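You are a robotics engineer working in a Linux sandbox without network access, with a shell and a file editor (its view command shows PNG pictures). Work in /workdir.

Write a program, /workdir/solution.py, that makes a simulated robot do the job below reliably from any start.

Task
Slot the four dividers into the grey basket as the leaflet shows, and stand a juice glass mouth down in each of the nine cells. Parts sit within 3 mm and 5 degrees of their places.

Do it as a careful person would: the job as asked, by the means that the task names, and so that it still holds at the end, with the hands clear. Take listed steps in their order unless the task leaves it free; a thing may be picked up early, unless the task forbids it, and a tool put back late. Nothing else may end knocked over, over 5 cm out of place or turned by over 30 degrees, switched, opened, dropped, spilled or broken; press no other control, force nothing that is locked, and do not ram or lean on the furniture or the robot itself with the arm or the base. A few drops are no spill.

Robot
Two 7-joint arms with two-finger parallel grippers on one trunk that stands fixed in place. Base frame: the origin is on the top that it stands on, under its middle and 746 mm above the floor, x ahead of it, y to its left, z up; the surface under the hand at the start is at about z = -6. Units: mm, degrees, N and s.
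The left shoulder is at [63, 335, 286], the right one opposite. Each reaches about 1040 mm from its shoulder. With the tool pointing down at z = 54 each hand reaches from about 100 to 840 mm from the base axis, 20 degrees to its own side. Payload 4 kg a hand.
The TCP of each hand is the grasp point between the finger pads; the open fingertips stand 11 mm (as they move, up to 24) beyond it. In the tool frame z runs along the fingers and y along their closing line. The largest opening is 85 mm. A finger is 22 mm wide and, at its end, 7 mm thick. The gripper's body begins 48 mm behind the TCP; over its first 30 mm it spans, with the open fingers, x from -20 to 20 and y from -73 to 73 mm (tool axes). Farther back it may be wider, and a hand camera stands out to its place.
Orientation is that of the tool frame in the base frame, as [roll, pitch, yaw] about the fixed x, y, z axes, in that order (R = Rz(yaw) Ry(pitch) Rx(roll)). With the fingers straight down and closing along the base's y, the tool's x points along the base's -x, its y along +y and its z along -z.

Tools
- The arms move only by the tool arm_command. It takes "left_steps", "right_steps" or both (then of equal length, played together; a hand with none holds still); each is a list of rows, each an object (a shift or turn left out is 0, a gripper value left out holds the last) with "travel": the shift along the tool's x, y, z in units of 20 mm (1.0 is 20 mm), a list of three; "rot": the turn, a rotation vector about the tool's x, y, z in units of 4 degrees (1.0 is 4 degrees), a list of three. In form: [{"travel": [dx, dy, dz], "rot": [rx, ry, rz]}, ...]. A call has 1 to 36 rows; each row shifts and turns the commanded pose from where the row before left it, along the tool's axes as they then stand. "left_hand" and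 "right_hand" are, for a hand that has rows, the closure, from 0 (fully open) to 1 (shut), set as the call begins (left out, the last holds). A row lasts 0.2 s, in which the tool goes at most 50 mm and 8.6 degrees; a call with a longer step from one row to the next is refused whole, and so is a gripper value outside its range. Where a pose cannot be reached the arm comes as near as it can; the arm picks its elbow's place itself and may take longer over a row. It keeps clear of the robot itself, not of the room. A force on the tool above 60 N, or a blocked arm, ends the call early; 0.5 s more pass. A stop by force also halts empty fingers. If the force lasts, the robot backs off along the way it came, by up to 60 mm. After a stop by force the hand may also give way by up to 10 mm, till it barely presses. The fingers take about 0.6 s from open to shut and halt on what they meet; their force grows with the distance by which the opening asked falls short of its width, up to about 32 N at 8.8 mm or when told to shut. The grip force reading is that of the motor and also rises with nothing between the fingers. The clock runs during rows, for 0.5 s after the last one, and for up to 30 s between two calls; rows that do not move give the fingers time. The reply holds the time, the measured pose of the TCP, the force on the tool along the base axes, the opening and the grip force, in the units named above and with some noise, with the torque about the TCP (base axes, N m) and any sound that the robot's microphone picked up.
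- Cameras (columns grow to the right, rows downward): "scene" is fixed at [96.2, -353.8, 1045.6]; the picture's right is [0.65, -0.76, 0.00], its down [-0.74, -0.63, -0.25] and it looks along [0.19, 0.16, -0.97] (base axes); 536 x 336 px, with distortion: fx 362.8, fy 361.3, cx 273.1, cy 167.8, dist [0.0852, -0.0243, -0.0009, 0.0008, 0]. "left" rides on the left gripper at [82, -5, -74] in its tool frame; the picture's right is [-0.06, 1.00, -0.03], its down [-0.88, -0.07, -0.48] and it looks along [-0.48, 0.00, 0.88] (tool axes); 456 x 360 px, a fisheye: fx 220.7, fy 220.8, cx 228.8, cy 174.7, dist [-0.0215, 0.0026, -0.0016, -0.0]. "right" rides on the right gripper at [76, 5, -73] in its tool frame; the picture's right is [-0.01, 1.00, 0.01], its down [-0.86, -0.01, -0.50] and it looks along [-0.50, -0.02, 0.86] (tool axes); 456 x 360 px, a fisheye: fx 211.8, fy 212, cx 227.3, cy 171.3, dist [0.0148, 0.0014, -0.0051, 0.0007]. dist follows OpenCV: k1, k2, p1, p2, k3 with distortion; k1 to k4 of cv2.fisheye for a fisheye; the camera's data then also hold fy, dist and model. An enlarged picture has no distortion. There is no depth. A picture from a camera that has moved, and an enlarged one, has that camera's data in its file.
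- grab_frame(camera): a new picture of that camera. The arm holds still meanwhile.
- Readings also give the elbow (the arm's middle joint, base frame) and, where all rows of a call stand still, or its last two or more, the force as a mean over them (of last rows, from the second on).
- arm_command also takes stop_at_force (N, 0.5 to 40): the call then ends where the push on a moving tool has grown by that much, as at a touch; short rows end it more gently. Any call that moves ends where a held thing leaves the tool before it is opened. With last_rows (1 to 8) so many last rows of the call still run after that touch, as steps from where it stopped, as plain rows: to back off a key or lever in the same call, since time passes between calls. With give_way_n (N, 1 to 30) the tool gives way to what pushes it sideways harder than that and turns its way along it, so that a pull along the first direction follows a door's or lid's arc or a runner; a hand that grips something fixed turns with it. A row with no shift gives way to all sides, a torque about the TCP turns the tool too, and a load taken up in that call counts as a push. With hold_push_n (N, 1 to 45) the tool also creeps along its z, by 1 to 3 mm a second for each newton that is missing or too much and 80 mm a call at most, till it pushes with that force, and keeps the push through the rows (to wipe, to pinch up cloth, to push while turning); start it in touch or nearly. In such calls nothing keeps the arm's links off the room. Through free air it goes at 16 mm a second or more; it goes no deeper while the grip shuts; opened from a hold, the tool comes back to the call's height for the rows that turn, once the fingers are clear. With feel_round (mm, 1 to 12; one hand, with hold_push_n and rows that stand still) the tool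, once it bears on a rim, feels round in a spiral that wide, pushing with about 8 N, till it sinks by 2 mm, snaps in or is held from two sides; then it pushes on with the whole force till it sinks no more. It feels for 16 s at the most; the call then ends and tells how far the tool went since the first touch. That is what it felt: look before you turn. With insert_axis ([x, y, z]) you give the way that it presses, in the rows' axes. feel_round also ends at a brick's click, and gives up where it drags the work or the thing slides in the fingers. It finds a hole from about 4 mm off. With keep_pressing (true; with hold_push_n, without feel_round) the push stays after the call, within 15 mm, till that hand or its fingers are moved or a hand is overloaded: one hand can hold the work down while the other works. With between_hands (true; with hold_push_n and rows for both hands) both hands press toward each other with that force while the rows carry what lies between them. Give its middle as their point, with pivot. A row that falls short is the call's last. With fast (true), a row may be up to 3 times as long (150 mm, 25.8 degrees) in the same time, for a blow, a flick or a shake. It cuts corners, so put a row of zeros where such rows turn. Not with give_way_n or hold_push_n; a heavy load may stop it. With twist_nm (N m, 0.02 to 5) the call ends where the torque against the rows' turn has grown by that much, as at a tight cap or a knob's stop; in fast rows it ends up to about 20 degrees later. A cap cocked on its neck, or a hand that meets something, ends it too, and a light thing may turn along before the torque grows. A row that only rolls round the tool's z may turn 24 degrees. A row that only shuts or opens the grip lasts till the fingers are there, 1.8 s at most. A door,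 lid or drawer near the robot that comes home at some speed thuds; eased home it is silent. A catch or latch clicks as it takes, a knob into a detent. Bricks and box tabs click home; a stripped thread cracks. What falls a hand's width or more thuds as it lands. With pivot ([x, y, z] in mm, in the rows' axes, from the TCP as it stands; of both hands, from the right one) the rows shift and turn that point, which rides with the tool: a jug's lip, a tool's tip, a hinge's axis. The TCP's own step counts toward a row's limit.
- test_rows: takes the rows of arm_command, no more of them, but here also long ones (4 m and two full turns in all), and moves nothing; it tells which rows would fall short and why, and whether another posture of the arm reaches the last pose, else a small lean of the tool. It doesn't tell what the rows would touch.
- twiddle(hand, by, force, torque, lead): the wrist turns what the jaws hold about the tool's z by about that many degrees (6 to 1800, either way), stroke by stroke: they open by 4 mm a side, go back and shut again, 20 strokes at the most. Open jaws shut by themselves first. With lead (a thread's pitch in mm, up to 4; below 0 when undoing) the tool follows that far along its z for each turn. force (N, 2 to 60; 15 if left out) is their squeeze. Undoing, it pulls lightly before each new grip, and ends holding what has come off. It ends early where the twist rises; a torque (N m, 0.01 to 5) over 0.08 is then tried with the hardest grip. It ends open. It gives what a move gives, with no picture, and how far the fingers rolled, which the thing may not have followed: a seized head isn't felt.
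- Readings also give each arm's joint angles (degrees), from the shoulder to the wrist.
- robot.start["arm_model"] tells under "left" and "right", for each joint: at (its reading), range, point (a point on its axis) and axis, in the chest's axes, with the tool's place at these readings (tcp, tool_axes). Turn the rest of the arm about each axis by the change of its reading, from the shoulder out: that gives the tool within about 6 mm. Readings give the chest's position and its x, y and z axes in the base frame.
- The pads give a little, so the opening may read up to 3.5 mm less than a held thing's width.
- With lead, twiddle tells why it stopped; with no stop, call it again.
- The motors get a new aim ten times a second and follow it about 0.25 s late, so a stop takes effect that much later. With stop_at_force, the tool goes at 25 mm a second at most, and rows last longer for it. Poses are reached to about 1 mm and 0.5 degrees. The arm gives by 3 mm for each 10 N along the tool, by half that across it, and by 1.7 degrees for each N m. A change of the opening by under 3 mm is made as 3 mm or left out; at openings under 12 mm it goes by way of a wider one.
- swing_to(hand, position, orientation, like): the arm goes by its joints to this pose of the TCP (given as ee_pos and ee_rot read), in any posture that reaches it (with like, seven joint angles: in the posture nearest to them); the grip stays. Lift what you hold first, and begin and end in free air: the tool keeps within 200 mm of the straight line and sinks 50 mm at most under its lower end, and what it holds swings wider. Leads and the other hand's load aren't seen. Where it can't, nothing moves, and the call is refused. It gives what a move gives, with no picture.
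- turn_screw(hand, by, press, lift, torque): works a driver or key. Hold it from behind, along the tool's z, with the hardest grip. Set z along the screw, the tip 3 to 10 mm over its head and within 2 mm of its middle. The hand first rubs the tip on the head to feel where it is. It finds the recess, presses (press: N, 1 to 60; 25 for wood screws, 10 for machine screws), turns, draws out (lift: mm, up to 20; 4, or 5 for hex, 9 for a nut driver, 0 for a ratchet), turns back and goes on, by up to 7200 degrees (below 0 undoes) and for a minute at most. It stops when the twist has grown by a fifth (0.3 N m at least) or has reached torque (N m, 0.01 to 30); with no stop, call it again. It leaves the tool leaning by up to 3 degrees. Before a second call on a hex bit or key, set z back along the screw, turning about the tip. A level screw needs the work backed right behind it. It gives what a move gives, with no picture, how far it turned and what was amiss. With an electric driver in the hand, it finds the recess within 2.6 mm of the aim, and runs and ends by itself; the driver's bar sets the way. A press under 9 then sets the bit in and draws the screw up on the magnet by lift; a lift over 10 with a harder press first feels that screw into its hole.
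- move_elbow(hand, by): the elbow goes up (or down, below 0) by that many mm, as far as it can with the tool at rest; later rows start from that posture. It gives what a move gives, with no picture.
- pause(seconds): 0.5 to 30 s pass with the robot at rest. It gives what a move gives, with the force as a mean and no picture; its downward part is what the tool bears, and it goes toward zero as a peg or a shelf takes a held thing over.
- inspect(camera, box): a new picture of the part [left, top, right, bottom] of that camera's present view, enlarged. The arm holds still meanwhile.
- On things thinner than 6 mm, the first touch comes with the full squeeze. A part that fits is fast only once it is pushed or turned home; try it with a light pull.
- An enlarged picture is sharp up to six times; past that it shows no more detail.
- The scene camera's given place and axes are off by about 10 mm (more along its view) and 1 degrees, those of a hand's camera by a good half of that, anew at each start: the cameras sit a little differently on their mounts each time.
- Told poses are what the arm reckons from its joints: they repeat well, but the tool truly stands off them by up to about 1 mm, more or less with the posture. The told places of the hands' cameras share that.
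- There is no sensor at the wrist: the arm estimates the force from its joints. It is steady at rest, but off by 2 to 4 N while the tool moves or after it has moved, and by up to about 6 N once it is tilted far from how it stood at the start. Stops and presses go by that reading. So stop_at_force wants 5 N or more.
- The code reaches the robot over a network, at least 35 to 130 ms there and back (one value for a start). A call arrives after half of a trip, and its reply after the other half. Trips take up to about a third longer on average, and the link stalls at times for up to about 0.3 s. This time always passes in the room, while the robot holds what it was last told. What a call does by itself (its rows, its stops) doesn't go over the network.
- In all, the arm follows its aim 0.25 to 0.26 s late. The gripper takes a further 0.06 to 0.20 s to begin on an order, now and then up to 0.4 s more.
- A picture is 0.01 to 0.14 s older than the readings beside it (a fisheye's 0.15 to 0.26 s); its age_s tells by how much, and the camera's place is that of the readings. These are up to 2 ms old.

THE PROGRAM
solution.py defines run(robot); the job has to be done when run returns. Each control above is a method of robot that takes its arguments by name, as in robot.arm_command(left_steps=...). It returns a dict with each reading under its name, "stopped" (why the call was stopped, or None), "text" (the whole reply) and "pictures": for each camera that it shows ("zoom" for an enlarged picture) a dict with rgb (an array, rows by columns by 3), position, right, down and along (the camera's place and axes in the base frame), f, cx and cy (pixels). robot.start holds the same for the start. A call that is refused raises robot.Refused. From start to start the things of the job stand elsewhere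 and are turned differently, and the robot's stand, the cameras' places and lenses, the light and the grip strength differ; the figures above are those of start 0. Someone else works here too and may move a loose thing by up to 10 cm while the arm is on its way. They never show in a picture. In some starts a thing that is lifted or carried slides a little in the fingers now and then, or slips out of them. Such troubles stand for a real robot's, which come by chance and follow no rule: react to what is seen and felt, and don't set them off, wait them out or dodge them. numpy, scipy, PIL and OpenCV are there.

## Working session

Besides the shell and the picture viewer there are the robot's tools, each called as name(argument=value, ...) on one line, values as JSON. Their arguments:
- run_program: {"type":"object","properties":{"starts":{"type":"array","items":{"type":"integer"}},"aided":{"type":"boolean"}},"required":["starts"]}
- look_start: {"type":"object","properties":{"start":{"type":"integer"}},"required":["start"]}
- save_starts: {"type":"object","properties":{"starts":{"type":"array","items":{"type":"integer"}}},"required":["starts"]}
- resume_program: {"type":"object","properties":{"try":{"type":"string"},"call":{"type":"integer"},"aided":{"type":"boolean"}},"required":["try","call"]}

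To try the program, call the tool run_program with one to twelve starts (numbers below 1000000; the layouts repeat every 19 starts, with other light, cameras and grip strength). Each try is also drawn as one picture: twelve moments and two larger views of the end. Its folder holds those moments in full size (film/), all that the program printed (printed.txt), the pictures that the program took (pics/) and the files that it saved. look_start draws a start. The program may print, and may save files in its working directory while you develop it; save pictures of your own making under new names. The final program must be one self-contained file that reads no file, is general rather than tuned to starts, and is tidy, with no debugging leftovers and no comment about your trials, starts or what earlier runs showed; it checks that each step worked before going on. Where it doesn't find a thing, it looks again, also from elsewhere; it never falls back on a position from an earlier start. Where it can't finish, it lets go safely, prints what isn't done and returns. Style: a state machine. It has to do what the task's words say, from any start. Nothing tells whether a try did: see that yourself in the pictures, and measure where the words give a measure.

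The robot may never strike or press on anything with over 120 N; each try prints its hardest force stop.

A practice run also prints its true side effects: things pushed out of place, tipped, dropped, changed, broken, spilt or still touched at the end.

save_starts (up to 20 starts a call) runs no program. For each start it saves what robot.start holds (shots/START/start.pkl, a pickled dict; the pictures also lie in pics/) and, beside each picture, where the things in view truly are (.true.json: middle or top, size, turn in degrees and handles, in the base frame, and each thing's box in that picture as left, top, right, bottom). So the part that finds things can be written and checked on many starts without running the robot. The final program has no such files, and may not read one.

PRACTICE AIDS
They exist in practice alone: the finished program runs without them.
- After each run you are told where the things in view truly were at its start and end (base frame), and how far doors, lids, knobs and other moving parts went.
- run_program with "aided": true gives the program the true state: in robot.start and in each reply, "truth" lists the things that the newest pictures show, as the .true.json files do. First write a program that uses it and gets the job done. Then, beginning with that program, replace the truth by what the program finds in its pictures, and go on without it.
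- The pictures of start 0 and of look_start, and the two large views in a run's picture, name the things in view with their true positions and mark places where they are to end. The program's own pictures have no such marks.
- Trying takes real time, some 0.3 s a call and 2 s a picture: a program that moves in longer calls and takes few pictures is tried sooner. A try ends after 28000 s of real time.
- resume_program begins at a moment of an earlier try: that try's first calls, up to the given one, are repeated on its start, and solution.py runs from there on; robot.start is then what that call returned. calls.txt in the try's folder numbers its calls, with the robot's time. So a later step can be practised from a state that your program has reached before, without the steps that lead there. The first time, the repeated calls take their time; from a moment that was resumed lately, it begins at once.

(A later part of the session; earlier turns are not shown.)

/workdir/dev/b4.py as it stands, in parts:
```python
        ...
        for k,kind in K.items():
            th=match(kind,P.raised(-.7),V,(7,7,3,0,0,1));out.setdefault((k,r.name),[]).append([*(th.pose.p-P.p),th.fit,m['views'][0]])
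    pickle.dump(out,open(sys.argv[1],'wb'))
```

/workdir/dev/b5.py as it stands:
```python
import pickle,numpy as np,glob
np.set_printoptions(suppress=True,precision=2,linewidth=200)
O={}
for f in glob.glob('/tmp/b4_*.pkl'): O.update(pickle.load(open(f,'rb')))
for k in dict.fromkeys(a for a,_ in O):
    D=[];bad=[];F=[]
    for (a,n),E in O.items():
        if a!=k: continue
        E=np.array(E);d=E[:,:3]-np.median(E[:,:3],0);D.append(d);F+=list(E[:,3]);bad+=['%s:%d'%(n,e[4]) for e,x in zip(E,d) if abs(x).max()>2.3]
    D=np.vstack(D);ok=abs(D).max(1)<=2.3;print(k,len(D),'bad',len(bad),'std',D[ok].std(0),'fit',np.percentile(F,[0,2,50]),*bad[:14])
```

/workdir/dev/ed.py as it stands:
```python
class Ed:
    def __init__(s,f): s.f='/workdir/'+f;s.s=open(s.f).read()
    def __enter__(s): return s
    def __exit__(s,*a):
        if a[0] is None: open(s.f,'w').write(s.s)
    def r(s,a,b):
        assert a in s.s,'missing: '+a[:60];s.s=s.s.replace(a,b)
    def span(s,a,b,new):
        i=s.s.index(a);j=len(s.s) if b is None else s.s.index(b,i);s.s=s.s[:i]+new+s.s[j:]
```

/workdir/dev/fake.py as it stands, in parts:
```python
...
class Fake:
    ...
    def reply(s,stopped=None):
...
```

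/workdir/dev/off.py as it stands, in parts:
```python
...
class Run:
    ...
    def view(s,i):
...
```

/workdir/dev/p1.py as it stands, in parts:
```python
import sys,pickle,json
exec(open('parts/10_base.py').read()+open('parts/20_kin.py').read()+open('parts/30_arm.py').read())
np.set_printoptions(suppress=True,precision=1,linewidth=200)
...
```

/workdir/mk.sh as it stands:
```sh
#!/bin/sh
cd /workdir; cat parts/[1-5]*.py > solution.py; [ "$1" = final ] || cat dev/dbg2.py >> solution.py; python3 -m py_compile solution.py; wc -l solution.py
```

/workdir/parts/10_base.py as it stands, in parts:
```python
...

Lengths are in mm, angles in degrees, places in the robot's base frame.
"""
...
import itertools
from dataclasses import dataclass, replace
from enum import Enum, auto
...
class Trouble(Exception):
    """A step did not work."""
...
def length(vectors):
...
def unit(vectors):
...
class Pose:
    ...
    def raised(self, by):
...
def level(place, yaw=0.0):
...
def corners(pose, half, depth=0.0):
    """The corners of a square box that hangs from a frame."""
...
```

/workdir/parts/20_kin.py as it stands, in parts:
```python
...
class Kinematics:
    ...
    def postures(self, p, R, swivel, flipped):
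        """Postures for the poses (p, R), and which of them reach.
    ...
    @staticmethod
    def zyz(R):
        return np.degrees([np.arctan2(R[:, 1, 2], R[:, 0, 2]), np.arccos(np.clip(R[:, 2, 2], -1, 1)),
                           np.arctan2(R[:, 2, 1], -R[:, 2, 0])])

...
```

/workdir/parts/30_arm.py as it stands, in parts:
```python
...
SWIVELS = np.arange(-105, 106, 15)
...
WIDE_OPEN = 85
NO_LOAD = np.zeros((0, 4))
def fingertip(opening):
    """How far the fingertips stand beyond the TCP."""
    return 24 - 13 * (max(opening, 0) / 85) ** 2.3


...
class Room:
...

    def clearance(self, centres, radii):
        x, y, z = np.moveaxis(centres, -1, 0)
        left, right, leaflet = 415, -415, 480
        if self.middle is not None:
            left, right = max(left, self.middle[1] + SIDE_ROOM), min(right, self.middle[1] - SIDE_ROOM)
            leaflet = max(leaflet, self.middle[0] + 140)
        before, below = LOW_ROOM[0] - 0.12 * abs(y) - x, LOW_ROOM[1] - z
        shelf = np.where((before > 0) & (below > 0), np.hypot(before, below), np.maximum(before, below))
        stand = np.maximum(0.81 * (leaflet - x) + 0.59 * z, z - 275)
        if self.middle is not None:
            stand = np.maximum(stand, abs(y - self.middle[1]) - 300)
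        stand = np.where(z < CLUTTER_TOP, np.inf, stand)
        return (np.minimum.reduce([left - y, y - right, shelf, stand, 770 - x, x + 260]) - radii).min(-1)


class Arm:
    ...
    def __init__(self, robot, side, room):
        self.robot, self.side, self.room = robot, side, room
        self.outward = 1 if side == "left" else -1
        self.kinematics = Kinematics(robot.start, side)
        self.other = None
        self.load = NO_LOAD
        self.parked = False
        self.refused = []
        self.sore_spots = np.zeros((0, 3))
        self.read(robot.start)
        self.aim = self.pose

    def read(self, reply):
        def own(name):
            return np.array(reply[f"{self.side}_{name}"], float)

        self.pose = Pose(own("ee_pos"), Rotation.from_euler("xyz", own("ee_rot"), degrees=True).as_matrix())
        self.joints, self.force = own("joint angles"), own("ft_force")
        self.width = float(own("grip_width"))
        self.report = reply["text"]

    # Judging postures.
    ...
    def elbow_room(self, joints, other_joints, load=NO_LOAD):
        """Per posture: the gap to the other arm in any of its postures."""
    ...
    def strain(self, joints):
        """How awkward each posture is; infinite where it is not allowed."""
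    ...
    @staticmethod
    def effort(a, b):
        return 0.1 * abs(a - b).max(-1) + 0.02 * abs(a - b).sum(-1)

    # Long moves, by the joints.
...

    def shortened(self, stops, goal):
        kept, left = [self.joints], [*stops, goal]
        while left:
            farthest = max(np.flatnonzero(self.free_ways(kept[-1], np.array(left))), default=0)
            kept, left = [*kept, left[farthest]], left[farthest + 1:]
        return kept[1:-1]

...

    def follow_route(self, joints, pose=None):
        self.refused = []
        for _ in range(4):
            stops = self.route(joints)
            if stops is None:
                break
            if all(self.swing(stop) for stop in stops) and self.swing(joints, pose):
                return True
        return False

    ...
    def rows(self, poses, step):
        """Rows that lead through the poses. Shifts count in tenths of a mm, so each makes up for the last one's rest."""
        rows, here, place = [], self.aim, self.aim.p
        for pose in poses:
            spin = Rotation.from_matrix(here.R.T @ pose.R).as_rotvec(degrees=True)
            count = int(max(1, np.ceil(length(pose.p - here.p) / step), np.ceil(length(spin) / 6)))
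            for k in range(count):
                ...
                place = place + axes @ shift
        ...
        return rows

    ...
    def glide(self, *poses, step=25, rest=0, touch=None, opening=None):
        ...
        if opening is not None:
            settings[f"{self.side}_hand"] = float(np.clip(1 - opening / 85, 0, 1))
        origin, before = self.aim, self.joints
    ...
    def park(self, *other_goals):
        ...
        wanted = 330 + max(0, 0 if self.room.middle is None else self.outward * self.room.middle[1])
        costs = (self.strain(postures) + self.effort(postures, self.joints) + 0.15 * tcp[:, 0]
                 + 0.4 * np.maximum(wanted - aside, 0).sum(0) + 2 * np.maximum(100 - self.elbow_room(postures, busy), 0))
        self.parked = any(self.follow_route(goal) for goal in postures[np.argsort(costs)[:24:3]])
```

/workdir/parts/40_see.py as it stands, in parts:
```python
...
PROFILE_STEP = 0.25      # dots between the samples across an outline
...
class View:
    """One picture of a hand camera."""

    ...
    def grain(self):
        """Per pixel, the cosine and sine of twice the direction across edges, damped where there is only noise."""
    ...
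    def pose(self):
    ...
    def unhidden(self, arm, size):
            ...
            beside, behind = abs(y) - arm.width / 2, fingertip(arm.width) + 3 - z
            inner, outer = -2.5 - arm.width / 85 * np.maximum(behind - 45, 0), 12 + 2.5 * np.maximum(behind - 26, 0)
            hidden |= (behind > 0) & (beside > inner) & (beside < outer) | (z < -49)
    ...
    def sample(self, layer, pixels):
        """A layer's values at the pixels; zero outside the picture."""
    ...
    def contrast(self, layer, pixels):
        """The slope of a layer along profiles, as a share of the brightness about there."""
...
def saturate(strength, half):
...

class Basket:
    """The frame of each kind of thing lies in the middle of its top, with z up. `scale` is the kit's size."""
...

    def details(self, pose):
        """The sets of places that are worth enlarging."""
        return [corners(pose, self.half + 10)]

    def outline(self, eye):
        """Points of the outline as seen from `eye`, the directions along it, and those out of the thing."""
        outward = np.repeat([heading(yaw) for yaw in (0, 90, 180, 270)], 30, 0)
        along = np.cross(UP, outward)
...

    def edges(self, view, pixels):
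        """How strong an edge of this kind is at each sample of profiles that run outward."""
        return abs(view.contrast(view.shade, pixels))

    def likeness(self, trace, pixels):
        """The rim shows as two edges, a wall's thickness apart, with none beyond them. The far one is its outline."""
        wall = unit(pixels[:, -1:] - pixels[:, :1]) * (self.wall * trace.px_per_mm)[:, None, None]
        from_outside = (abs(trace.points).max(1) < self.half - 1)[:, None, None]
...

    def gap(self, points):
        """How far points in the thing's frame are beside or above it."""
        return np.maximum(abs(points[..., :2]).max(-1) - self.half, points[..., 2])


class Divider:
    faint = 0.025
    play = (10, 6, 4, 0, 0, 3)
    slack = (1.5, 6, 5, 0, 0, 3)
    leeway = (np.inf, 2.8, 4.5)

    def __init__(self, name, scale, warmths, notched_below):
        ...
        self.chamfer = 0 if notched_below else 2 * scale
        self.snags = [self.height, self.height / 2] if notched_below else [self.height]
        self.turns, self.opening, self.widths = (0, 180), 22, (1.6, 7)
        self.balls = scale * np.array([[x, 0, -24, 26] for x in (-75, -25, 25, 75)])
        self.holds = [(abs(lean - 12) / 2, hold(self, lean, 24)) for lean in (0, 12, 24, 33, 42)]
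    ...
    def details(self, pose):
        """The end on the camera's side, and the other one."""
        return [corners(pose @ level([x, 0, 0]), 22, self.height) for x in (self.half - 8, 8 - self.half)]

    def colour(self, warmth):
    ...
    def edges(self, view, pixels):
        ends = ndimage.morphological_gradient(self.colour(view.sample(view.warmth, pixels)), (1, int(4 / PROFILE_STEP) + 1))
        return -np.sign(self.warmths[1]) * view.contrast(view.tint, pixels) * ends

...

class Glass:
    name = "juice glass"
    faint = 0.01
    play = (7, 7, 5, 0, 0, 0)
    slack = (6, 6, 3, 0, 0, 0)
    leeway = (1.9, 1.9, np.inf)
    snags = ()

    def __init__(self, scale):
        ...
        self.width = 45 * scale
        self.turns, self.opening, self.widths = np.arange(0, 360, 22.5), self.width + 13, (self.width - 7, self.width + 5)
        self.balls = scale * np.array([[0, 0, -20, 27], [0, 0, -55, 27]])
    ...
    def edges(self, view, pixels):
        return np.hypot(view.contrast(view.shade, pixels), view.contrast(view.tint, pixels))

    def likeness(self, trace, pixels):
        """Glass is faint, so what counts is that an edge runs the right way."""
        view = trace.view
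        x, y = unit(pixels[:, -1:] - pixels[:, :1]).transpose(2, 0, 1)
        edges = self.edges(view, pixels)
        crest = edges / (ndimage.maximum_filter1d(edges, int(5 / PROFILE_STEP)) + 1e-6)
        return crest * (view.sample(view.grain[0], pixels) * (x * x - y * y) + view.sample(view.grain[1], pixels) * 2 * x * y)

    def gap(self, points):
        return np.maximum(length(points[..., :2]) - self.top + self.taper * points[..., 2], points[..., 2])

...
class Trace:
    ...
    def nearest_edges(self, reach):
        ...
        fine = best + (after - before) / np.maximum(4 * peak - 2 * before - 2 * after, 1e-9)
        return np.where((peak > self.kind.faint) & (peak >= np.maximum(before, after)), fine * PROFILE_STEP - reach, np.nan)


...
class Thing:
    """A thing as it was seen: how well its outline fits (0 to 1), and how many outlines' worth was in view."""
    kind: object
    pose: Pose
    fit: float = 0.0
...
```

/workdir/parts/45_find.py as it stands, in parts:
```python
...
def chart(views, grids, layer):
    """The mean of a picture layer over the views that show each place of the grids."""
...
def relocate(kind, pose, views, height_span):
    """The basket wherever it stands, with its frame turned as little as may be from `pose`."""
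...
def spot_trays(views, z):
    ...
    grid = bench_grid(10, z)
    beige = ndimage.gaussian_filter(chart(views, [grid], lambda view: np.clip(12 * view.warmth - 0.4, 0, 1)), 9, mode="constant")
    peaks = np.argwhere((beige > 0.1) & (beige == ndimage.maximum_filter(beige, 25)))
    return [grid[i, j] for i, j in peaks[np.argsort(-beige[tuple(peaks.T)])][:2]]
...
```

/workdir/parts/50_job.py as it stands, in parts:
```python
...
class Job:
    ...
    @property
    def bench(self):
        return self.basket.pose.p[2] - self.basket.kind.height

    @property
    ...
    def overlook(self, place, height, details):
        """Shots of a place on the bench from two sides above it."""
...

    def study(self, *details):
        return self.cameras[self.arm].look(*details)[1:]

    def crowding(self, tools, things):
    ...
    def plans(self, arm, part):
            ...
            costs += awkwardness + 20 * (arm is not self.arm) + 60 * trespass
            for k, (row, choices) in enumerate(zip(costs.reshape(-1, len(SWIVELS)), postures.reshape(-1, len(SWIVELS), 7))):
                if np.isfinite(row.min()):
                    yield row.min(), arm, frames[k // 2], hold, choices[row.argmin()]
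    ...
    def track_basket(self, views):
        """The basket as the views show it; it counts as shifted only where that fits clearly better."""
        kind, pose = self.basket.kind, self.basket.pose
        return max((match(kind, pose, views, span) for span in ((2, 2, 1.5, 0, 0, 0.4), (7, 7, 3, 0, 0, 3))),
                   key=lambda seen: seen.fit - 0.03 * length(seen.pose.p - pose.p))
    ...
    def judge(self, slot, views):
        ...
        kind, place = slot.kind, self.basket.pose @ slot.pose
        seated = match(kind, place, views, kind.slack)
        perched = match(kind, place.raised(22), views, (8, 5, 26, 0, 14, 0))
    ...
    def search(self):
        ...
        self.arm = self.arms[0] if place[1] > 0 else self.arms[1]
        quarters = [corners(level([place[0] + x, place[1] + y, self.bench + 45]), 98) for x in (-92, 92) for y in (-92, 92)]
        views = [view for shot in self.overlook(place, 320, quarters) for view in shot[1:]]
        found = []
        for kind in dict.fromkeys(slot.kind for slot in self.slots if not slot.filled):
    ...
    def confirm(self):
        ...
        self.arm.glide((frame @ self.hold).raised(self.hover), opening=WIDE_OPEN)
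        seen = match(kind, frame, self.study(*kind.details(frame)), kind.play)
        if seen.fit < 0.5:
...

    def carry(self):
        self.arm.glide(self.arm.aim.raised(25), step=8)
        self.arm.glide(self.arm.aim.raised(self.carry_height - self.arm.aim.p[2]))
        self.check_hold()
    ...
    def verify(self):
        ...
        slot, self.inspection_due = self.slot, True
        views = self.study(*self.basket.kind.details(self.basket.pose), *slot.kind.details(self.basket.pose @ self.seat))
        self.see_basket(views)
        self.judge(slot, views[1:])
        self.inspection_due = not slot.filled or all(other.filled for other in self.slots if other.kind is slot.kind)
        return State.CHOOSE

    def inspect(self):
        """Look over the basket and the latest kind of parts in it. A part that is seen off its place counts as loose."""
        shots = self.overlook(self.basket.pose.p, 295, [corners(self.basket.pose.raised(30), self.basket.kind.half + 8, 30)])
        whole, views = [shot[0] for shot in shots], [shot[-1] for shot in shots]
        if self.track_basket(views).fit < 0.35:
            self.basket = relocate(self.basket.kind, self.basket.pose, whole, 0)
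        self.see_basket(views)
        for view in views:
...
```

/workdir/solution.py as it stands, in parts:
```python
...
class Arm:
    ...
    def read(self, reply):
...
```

```bash
cd /workdir && python3 dev/c3.py '018*' '015_start3[12]' | cut -c1-75 > /tmp/old.txt; cat > /tmp/e.py <<'E'
import sys;sys.path.append('dev')
from ed import Ed
with Ed('parts/40_see.py') as e:
    e.r('''        return abs(view.contrast(view.shade, pixels))
''','''        return np.hypot(view.contrast(view.shade, pixels), view.contrast(view.tint, pixels))
''')
    e.span('''        wall = unit(pixels[:, -1:] - pixels[:, :1]) * (self.wall''','''
    def gap(self, points):''','''        view = trace.view
        wall = unit(pixels[:, -1:] - pixels[:, :1]) * (self.wall * trace.px_per_mm)[:, None, None]
        from_outside = (abs(trace.points).max(1) < self.half - 1)[:, None, None]
        pixels = pixels + from_outside * wall
        inner, outer, beyond = (view.contrast(view.shade, pixels + k * wall) for k in (-1, 0, 1))
        outer = abs(outer) + np.maximum(view.contrast(view.tint, pixels), 0)
        return 0.6 * saturate(inner, 0.03) + 0.4 * (saturate(outer, 0.03) - saturate(abs(beyond), 0.03))
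''')
with Ed('parts/50_job.py') as e:
    e.r('(7, 7, 3, 0, 0, 3)','(7, 7, 1.5, 0, 0, 3)')
    e.r('''        if self.track_basket(views).fit < 0.35:
            self.basket = relocate(self.basket.kind, self.basket.pose, whole, 0)
''','''        if self.track_basket(views).fit < 0.55:
            found = relocate(self.basket.kind, self.basket.pose, whole, 0)
            if found.fit > 0.6 and length(found.pose.p - self.basket.pose.p) > 7:
                self.basket = found
                raise Trouble("the basket has been moved")
''')
E
python3 /tmp/e.py; sed -i "s/K={'now':r.K\['basket'\],.*/K={'now':r.K['basket']}/; s/(7,7,3,0,0,1)/(7,7,1.5,0,0,1)/" dev/b4.py; rm /tmp/b4_*; (python3 dev/b4.py /tmp/b4_1.pkl '018*' '012_start2[124]' & python3 dev/b4.py /tmp/b4_2.pkl '015*' '012_start2[78]' '012_start36' ; wait); python3 dev/b5.py; python3 dev/c3.py '018*' '015_start3[12]' | cut -c1-60 | paste - <(cut -c10-60 /tmp/old.txt)
```

```text
now 667 bad 7 std [0.6  0.6  0.39] fit [0.47 0.63 0.95] 018_38:36 018_38:44 018_40:97 018_40:103 018_40:106 018_40:115 012_27:37
Still running in the background as job /tmp/bash_jobs.1000/50904903b89b (pid 6970).
```

```bash
cd /workdir && tail -10 /tmp/bash_jobs.1000/50904903b89b/stdout; cat dev/sl.py; python3 dev/sl.py '018*' '015*' | cut -c1-200 | head -50
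```

```text
018_37 8 err [-0.4  0.1 -2.1] -0.5 size 0.6 fit 0.95 [-2.2  	err [-0.4  0.1 -2.2] -0.8 size 0.9 fit 0.78 [-2.6  
018_38 8 err [-0.1  0.9 -1.4] 0.2 size -0.1 fit 0.98 [-1.   	err [-0.1  1.  -1.4] 0.1 size -0.2 fit 0.97 [-1.   
018_39 10 err [ 0.3 -0.1  0.1] 0.1 size -0.2 fit 0.98 [-1.1 	 err [ 0.3 -0.1  0.1] 0.1 size -0.2 fit 0.97 [-1.  
018_40 8 err [ 0.5 -0.6 -0.2] 0.1 size -0.2 fit 0.96 [ 2.6 -	err [ 0.5 -0.6 -0.3] 0.1 size -0.2 fit 0.93 [ 2.6 -
018_41 10 err [ 0.1  0.2 -0.7] -0.2 size -0.3 fit 1.00 [ 1.6	 err [ 0.1  0.2 -0.7] -0.2 size -0.3 fit 1.00 [ 1.6
018_42 10 err [ 0.7  0.2 -0.3] -0.1 size -0.2 fit 0.87 [-2.4	 err [ 0.7  0.2 -0.2] -0.1 size -0.3 fit 0.84 [-2.3
018_43 10 err [-0.4 -0.2  0.5] -0.3 size -0.6 fit 0.94 [-1. 	 err [-0.4 -0.2  0.5] -0.3 size -0.6 fit 0.92 [-1. 
018_44 9 err [ 0.2  0.1 -0.6] -0.3 size 0.4 fit 0.93 [ 5.3 -	err [ 0.2  0.1 -0.6] -0.3 size 0.4 fit 0.92 [ 5.3 -
015_31 10 err [ 0.5 -0.1 -0.9] 0.3 size -0.5 fit 0.97 [-4.6 	 err [ 0.5 -0.1 -0.9] 0.3 size -0.5 fit 0.97 [-4.6 
015_32 10 err [-0.9 -0.1 -0.3] 0.4 size -0.3 fit 0.93 [-2.  	 err [-0.9 -0.1 -0.3] 0.4 size -0.3 fit 0.93 [-2.  
# slides in the fingers between grasp and align
from off import *
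import re
for r in runs(*sys.argv[1:]):
    lines=open(r.d+'/trace.txt').read().split('\n');G={};st=''
    for l in lines:
        if '# STATE' in l: st=l.split()[2]
        m=re.match(r'(\d+) arm_c \w+ t \S+ \[(.*?)\] \[(.*?)\]',l)
        if m and st=='grasp': G[int(m[1])]=Pose(np.array(m[2].split(),float),Rotation.from_euler('xyz',np.array(m[3].split(),float),degrees=True).as_matrix())
    last=None;small=[]
    for l in r.L:
        if l['zoom'] or not l['truth']: continue
        if l['tag']=='confirm': last=l
        if l['tag']=='align' and last:
            g=G[max(n for n in G if n<l['n'])];s=l['side'];P=Pose(np.array(l['read'][s+'_ee_pos']),Rotation.from_euler('xyz',l['read'][s+'_ee_rot'],degrees=True).as_matrix())
            ok=lambda T:[t for t in T if t['name'] in r.K]
            b=min(ok(l['truth']),key=lambda t:length(t['centre']-P.p));a=min((t for t in last['truth'] if t['name']==b['name']),key=lambda t:length(t['centre']-g.p))
            d=P.inverse()@b['centre']-g.inverse()@a['centre'];lean=np.degrees(np.arcsin(P.R[2,0]));dw=(P.R@d)@turn(UP,P.yaw)
            if length(d)>2.2: print(r.name,b['name'][:5],'lean %d'%round(lean),'level frame',dw,'dir %.0f'%np.degrees(np.arctan2(dw[0],-dw[2])),'tilt',b['tilt'])
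            else: small.append([b['name'][0]=='j',*dw])
            last=None
    small=np.array(small)
    for k in 0,1:
        if (small[:,0]==k).any(): print('    small',k,small[small[:,0]==k,1:].mean(0),small[small[:,0]==k,1:].std(0),end='')
    print()
    small 0 [0.6 0.7 0.2] [0.4 0.5 0.2]    small 1 [-0.5  0.1  0.1] [0.4 0.3 0.1]
    small 0 [-0.  -0.9  0. ] [0.5 0.4 0.3]    small 1 [-0.2  0.9  0.5] [0.4 0.5 0.4]
    small 0 [ 0.2 -0.5 -0. ] [0.3 0.3 0.6]    small 1 [ 0.2 -0.3  0.3] [0.5 0.4 0.4]
018_40 juice lean 12 level frame [-0.  -1.8 -1.5] dir -1 tilt 180
    small 0 [ 0.  -0.8  0.5] [0.2 0.8 0.1]    small 1 [-0.3 -0.5 -0.6] [0.3 0.5 0.5]
    small 0 [-0.   0.3  0. ] [0.3 0.4 0.3]    small 1 [ 0.2 -0.  -0.2] [0.4 0.5 0.2]
    small 0 [ 0.1 -0.4  0.3] [0.2 0.4 0.4]    small 1 [ 0.1 -0.4 -0.3] [0.5 0.3 0.5]
018_43 juice lean 24 level frame [-0.8  0.5 -6.4] dir -7 tilt 180
018_43 juice lean 34 level frame [ 1.6  0.4 -5.3] dir 17 tilt 179
    small 0 [-0.3  0.5  0. ] [0.5 0.7 0.2]    small 1 [ 0.  -0.6 -0.4] [0.4 0.4 0.2]
    small 0 [ 0.3 -0.4 -0. ] [0.4 0.3 0.6]    small 1 [ 0.1  0.2 -0.1] [0.5 0.6 0.3]
    small 0 [ 0.2  0.  -0.2] [0.5 0.3 0.6]    small 1 [-0.3  0.   0.4] [0.5 0.6 0.2]
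    small 0 [ 0.3 -0.3 -0.6] [0.8 0.4 0.2]    small 1 [ 0.3 -0.4 -0.4] [0.5 0.4 0.3]
015_31 juice lean 24 level frame [1.  1.9 0.5] dir 115 tilt 180
    small 0 [ 0.2  0.2 -0.1] [0.7 0.5 0.2]    small 1 [0.2 0.1 0.3] [0.5 0.9 0.4]
015_32 juice lean 34 level frame [-0.2  0.5 -6.9] dir -2 tilt 179
015_32 juice lean 24 level frame [ 1.4 -1.7 -0.1] dir 86 tilt 180
015_32 juice lean 12 level frame [ 0.8 -0.4 -2.6] dir 16 tilt 179
    small 0 [ 0.6 -1.1 -0. ] [0.2 0.6 0.3]    small 1 [-0.2 -0.3 -0.7] [0.5 0.6 0.5]
015_33 long  lean 24 level frame [-1.  -2.1 -0.2] dir -79 tilt 0
015_33 cross lean 12 level frame [-1.  -2.6 -0.5] dir -64 tilt 0
015_33 juice lean 34 level frame [-1.4 -1.4  1.2] dir -131 tilt 180
    small 0 [-0.2 -1.4 -0.1] [0.2 0.3 0.1]    small 1 [-0.3 -0.3  0.7] [0.5 0.7 0.3]
    small 0 [ 0.5 -0.6  0. ] [0.4 0.7 0.1]    small 1 [ 0.8 -0.4  0.7] [0.3 0.6 0.4]
015_35 juice lean 24 level frame [ -5.9   0.6 -19.7] dir -17 tilt 179
015_35 juice lean 34 level frame [ 0.1  0.1 -4.5] dir 1 tilt 179
    small 0 [-0.5 -0.  -0. ] [0.3 0.5 0.2]    small 1 [-0.  -0.   0.3] [0.3 0.4 0.4]
```

```bash
cd /workdir && ./mk.sh final && awk 'length>120{print FILENAME":"FNR": "length}' parts/*.py; python3 - <<'E'
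import ast,re,collections
s=open('/workdir/solution.py').read();t=ast.parse(s)
names=collections.Counter(re.findall(r'[A-Za-z_]\w*',s))
loads={n.attr for n in ast.walk(t) if isinstance(n,ast.Attribute) and isinstance(n.ctx,ast.Load)}|{n.id for n in ast.walk(t) if isinstance(n,ast.Name) and isinstance(n.ctx,ast.Load)}
st={n.attr for n in ast.walk(t) if isinstance(n,ast.Attribute) and isinstance(n.ctx,ast.Store)}|{n.id for n in ast.walk(t) if isinstance(n,ast.Name) and isinstance(n.ctx,ast.Store)}|{n.name for n in ast.walk(t) if isinstance(n,(ast.FunctionDef,ast.ClassDef))}
print(sorted(st-loads))
for f in ast.walk(t):
    if isinstance(f,ast.FunctionDef):
        L={n.id for n in ast.walk(f) if isinstance(n,ast.Name) and isinstance(n.ctx,ast.Load)}
        u=({n.id for n in ast.walk(f) if isinstance(n,ast.Name) and isinstance(n.ctx,ast.Store)}|{a.arg for a in f.args.args})-L-{'_','self'}
        if u: print(f.name,u)
print([f.name for f in ast.walk(t) if isinstance(f,(ast.FunctionDef,ast.ClassDef)) and not ast.get_docstring(f)])
E
```

```text
1361 solution.py
parts/30_arm.py:261: 121
parts/30_arm.py:318: 121
parts/40_see.py:198: 124
parts/40_see.py:220: 122
parts/40_see.py:249: 126
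parts/40_see.py:289: 124
parts/45_find.py:91: 129
parts/50_job.py:151: 124
parts/50_job.py:256: 124
parts/50_job.py:351: 121
parts/50_job.py:358: 121
parts/50_job.py:359: 125
['_', '__init__', '__matmul__', 'align', 'approach', 'carry', 'choose', 'confirm', 'force', 'recover', 'report', 'retire', 'search', 'survey', 'verify']
['wrap', 'heading', 'length', 'unit', 'level', 'saturate', 'slope', 'Divider', 'Glass', 'bench_grid', 'State', 'run', '__matmul__', 'inverse', 'shifted', 'raised', 'angle_to', 'yaw', '__init__', 'zyz', '__init__', 'clearance', '__init__', 'read', 'effort', 'shortened', 'follow_route', 'can_glide', 'grip', '__init__', '__init__', 'pose', 'project', 'shows', '__init__', '__init__', 'colour', 'outline', 'edges', 'likeness', 'gap', '__init__', 'details', 'outline', 'edges', 'gap', '__init__', 'profiles', 'gap', 'misses', '__init__', 'run', 'bench', 'carry_height', 'in_basket', 'study', 'holding', 'check_hold', 'see_basket', 'carry', 'own', 'misses']
```

```bash
cd /workdir && cp -r parts /tmp/parts_018 && cat > /tmp/e.py <<'E'
import sys;sys.path.append('dev')
from ed import Ed
with Ed('parts/10_base.py') as e:
    e.r('''Lengths are in mm,''','''The hand cameras find each thing by fitting its outline to their pictures. `Job` is the state machine:

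    SURVEY > CALIBRATE > CHOOSE > APPROACH > CONFIRM > GRASP > CARRY > ALIGN > INSERT > VERIFY > CHOOSE ...

CHOOSE also leads to SEARCH, to INSPECT and at last to RETIRE. A step that does not work leads to RECOVER.

Lengths are in mm,''')
with Ed('parts/20_kin.py') as e:
    e.r('''    def zyz(R):
''','''    def zyz(R):
        """The angles about z, y and z again that make up each rotation."""
''')
with Ed('parts/30_arm.py') as e:
    e.r('''        self.joints, self.force = own("joint angles"), own("ft_force")
        self.width = float(own("grip_width"))
        self.report = reply["text"]
''','''        self.joints, self.width = own("joint angles"), float(own("grip_width"))
''')
    e.r('''        self.load = NO_LOAD
        self.parked = False
        self.refused = []
        self.sore_spots = np.zeros((0, 3))
''','''        self.parked = False
        self.load = NO_LOAD                  # balls that cover what the hand holds
        self.refused = []                    # postures to which the robot found no way
        self.sore_spots = np.zeros((0, 3))   # places where the arm met the room
''')
    e.r('(max(opening, 0) / 85)','(max(opening, 0) / WIDE_OPEN)')
    e.r('1 - opening / 85','1 - opening / WIDE_OPEN')
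    e.r('''    def clearance(self, centres, radii):
        x, y, z = np.moveaxis(centres, -1, 0)
        left, right, leaflet = 415, -415, 480
''','''    def clearance(self, centres, radii):
        """Per set of balls, the least gap to the walls, the shelves and the leaflet that leans behind the basket."""
        x, y, z = np.moveaxis(centres, -1, 0)
        left, right, foot = 415, -415, 480
''')
    e.r('leaflet = max(leaflet, self.middle[0] + 140)','foot = max(foot, self.middle[0] + 140)')
    e.r('(leaflet - x)','(foot - x)')
    e.r('''    def effort(a, b):
''','''    def effort(a, b):
        """The cost of going between two postures, on the scale of `strain`."""
''')
    e.r('''    def shortened(self, stops, goal):
''','''    def shortened(self, stops, goal):
        """The stops without those that can be passed by."""
''')
    e.r('''    def follow_route(self, joints, pose=None):
''','''    def follow_route(self, joints, pose=None):
        """Go to a posture, by another route if the robot refuses one; False if none is left."""
''')
    e.r('''"""Rows that lead through the poses. Shifts count in tenths of a mm, so each makes up for the last one's rest."""''','''"""Rows that lead through the poses. Shifts count in tenths of a mm, and what is left over is carried on."""''')
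    e.r('''        costs = (self.strain(postures) + self.effort(postures, self.joints) + 0.15 * tcp[:, 0]
                 + 0.4 * np.maximum(wanted - aside, 0).sum(0) + 2 * np.maximum(100 - self.elbow_room(postures, busy), 0))
''','''        costs = self.strain(postures) + self.effort(postures, self.joints) + 0.15 * tcp[:, 0]
        costs += 0.4 * np.maximum(wanted - aside, 0).sum(0) + 2 * np.maximum(100 - self.elbow_room(postures, busy), 0)
''')
with Ed('parts/40_see.py') as e:
    e.r('''    """One picture of a hand camera."""''','''    """One picture of a hand camera, as layers: its shade, and warm against cold colour as warmth and tint."""''')
    e.r('arm.width / 85 *','arm.width / WIDE_OPEN *')
    e.span('class Basket:','    def details(self, pose):','''class Kind(ABC):
    """The shape and looks of a kind of thing. Its frame lies in the middle of its top, with z up."""
    name: str
    half: float       # of its length
    height: float
    faint: float      # the weakest edge that counts

    @abstractmethod
    def details(self, pose):
        """The sets of places that are worth enlarging, that on the camera's side first."""

    @abstractmethod
    def outline(self, eye):
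        """Points of the outline as seen from `eye`, the directions along it, and those out of the thing."""

    @abstractmethod
    def likeness(self, trace, pixels):
        """How much each sample of profiles that run outward looks like the outline."""

    @abstractmethod
    def gap(self, points):
        """How far points in the thing's frame are beside or above it."""

    def edges(self, view, pixels):
        """How strong an edge of this kind is at each sample of profiles that run outward."""
        return np.hypot(view.contrast(view.shade, pixels), view.contrast(view.tint, pixels))


class Part(Kind):
    """A kind of thing that goes into the basket."""
    width: float          # between the fingers
    widths: tuple         # the least and the most that the grip may read when it holds one
    opening: float        # of the fingers as they go round it
    holds: list           # the ways to grip it, each with its awkwardness
    turns: tuple          # about z, that leave it alike
    balls: np.ndarray     # that cover it
    snags: tuple          # the heights over its seat at which it may catch
    loose_span: tuple     # the shifts and turns within which it is looked for on the tray ...
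    seated_span: tuple    # ... and in its slot
    leeway: tuple         # how far it may sit off its place, along x, y and z


class Basket(Kind):
    name = "basket"
    faint = 0.02

    def __init__(self, scale):
        self.scale, self.half, self.height, self.wall = scale, 100 * scale, 54 * scale, 5 * scale

''')
    e.r('''        """The sets of places that are worth enlarging."""
''','')
    e.r('''        """Points of the outline as seen from `eye`, the directions along it, and those out of the thing."""
        outward''','        outward')
    e.r('''    def edges(self, view, pixels):
        """How strong an edge of this kind is at each sample of profiles that run outward."""
        return np.hypot(view.contrast(view.shade, pixels), view.contrast(view.tint, pixels))

    def likeness''','    def likeness')
    e.r('''    def edges(self, view, pixels):
        return np.hypot(view.contrast(view.shade, pixels), view.contrast(view.tint, pixels))

''','')
    e.r('''        """How far points in the thing's frame are beside or above it."""
        return''','        return')
    e.r('''class Divider:
    faint = 0.025
    play = (10, 6, 4, 0, 0, 3)
    slack = (1.5, 6, 5, 0, 0, 3)
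''','''class Divider(Part):
    """A plate along x. Its colour sets in at the first of `warmths` and is certain at the second."""
    faint = 0.025
    widths = (1.6, 7)
    opening = 22
    turns = (0, 180)
    loose_span = (10, 6, 4, 0, 0, 3)
    seated_span = (1.5, 6, 5, 0, 0, 3)
''')
    e.r('''[self.height, self.height / 2] if notched_below else [self.height]
        self.turns, self.opening, self.widths = (0, 180), 22, (1.6, 7)
''','''(self.height, self.height / 2) if notched_below else (self.height,)
''')
    e.r('''        """The end on the camera's side, and the other one."""
''','')
    e.r('''        ends = ndimage.morphological_gradient(self.colour(view.sample(view.warmth, pixels)), (1, int(4 / PROFILE_STEP) + 1))
''','''        colour = self.colour(view.sample(view.warmth, pixels))
        ends = ndimage.morphological_gradient(colour, (1, int(4 / PROFILE_STEP) + 1))
''')
    e.r('''class Glass:
    name = "juice glass"
    faint = 0.01
    play = (7, 7, 5, 0, 0, 0)
    slack = (6, 6, 3, 0, 0, 0)
    leeway = (1.9, 1.9, np.inf)
    snags = ()
''','''class Glass(Part):
    """A tapered glass that stands on its mouth."""
    name = "juice glass"
    faint = 0.01
    turns = tuple(np.arange(0, 360, 22.5))
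    snags = ()
    loose_span = (7, 7, 5, 0, 0, 0)
    seated_span = (6, 6, 3, 0, 0, 0)
    leeway = (1.9, 1.9, np.inf)
''')
    e.r('self.turns, self.opening, self.widths = np.arange(0, 360, 22.5), self.width + 13,','self.opening, self.widths = self.width + 13,')
    e.r('''        return crest * (view.sample(view.grain[0], pixels) * (x * x - y * y) + view.sample(view.grain[1], pixels) * 2 * x * y)
''','''        cosine, sine = (view.sample(layer, pixels) for layer in view.grain)
        return crest * (cosine * (x * x - y * y) + sine * 2 * x * y)
''')
    e.r('''        return np.where((peak > self.kind.faint) & (peak >= np.maximum(before, after)), fine * PROFILE_STEP - reach, np.nan)
''','''        found = (peak > self.kind.faint) & (peak >= np.maximum(before, after))
        return np.where(found, fine * PROFILE_STEP - reach, np.nan)
''')
    e.r('    kind: object\n','    kind: Kind\n')
with Ed('parts/10_base.py') as e:
    e.r('from dataclasses','from abc import ABC, abstractmethod\nfrom dataclasses')
with Ed('parts/45_find.py') as e:
    e.r('''    beige = ndimage.gaussian_filter(chart(views, [grid], lambda view: np.clip(12 * view.warmth - 0.4, 0, 1)), 9, mode="constant")
''','''    beige = chart(views, [grid], lambda view: np.clip(12 * view.warmth - 0.4, 0, 1))
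    beige = ndimage.gaussian_filter(beige, 9, mode="constant")
''')
with Ed('parts/50_job.py') as e:
    e.r('    kind: object\n','    kind: Part\n')
    e.r('kind.slack)','kind.seated_span)');e.r('kind.play)','kind.loose_span)')
    e.r('''            for k, (row, choices) in enumerate(zip(costs.reshape(-1, len(SWIVELS)), postures.reshape(-1, len(SWIVELS), 7))):
''','''            costs, postures = costs.reshape(-1, len(SWIVELS)), postures.reshape(-1, len(SWIVELS), 7)
            for k, (row, choices) in enumerate(zip(costs, postures)):
''')
    e.r('''        quarters = [corners(level([place[0] + x, place[1] + y, self.bench + 45]), 98) for x in (-92, 92) for y in (-92, 92)]
''','''        quarters = [corners(level([place[0] + x, place[1] + y, self.bench + 45]), 98)
                    for x in (-92, 92) for y in (-92, 92)]
''')
    e.r('''        self.inspection_due = not slot.filled or all(other.filled for other in self.slots if other.kind is slot.kind)
''','''        self.inspection_due = not slot.filled or all(other.filled for other in self.slots if other.kind is slot.kind)
''')
    e.r('''        views = self.study(*self.basket.kind.details(self.basket.pose), *slot.kind.details(self.basket.pose @ self.seat))
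''','''        place = self.basket.pose @ self.seat
        views = self.study(*self.basket.kind.details(self.basket.pose), *slot.kind.details(place))
''')
    e.r('''"""Look over the basket and the latest kind of parts in it. A part that is seen off its place counts as loose."""
        shots = self.overlook(self.basket.pose.p, 295, [corners(self.basket.pose.raised(30), self.basket.kind.half + 8, 30)])
''','''"""Look over the basket and the latest kind of parts in it. A part seen off its place counts as loose."""
        contents = corners(self.basket.pose.raised(30), self.basket.kind.half + 8, 30)
        shots = self.overlook(self.basket.pose.p, 295, [contents])
''')
    e.r('''    def study(self, *details):
''','''    def study(self, *details):
        """Enlarged views from the working hand's camera."""
''')
    e.r('''    def carry(self):
''','''    def carry(self):
        """Lift the part clear, and take it over its slot."""
''')
    e.r('''    def bench(self):
''','''    def bench(self):
        """The height of the bench top."""
''')
E
python3 /tmp/e.py && ./mk.sh && awk 'length>120{print FILENAME":"FNR": "length}' parts/*.py
```

```text
1492 solution.py
parts/40_see.py:86: 123
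```

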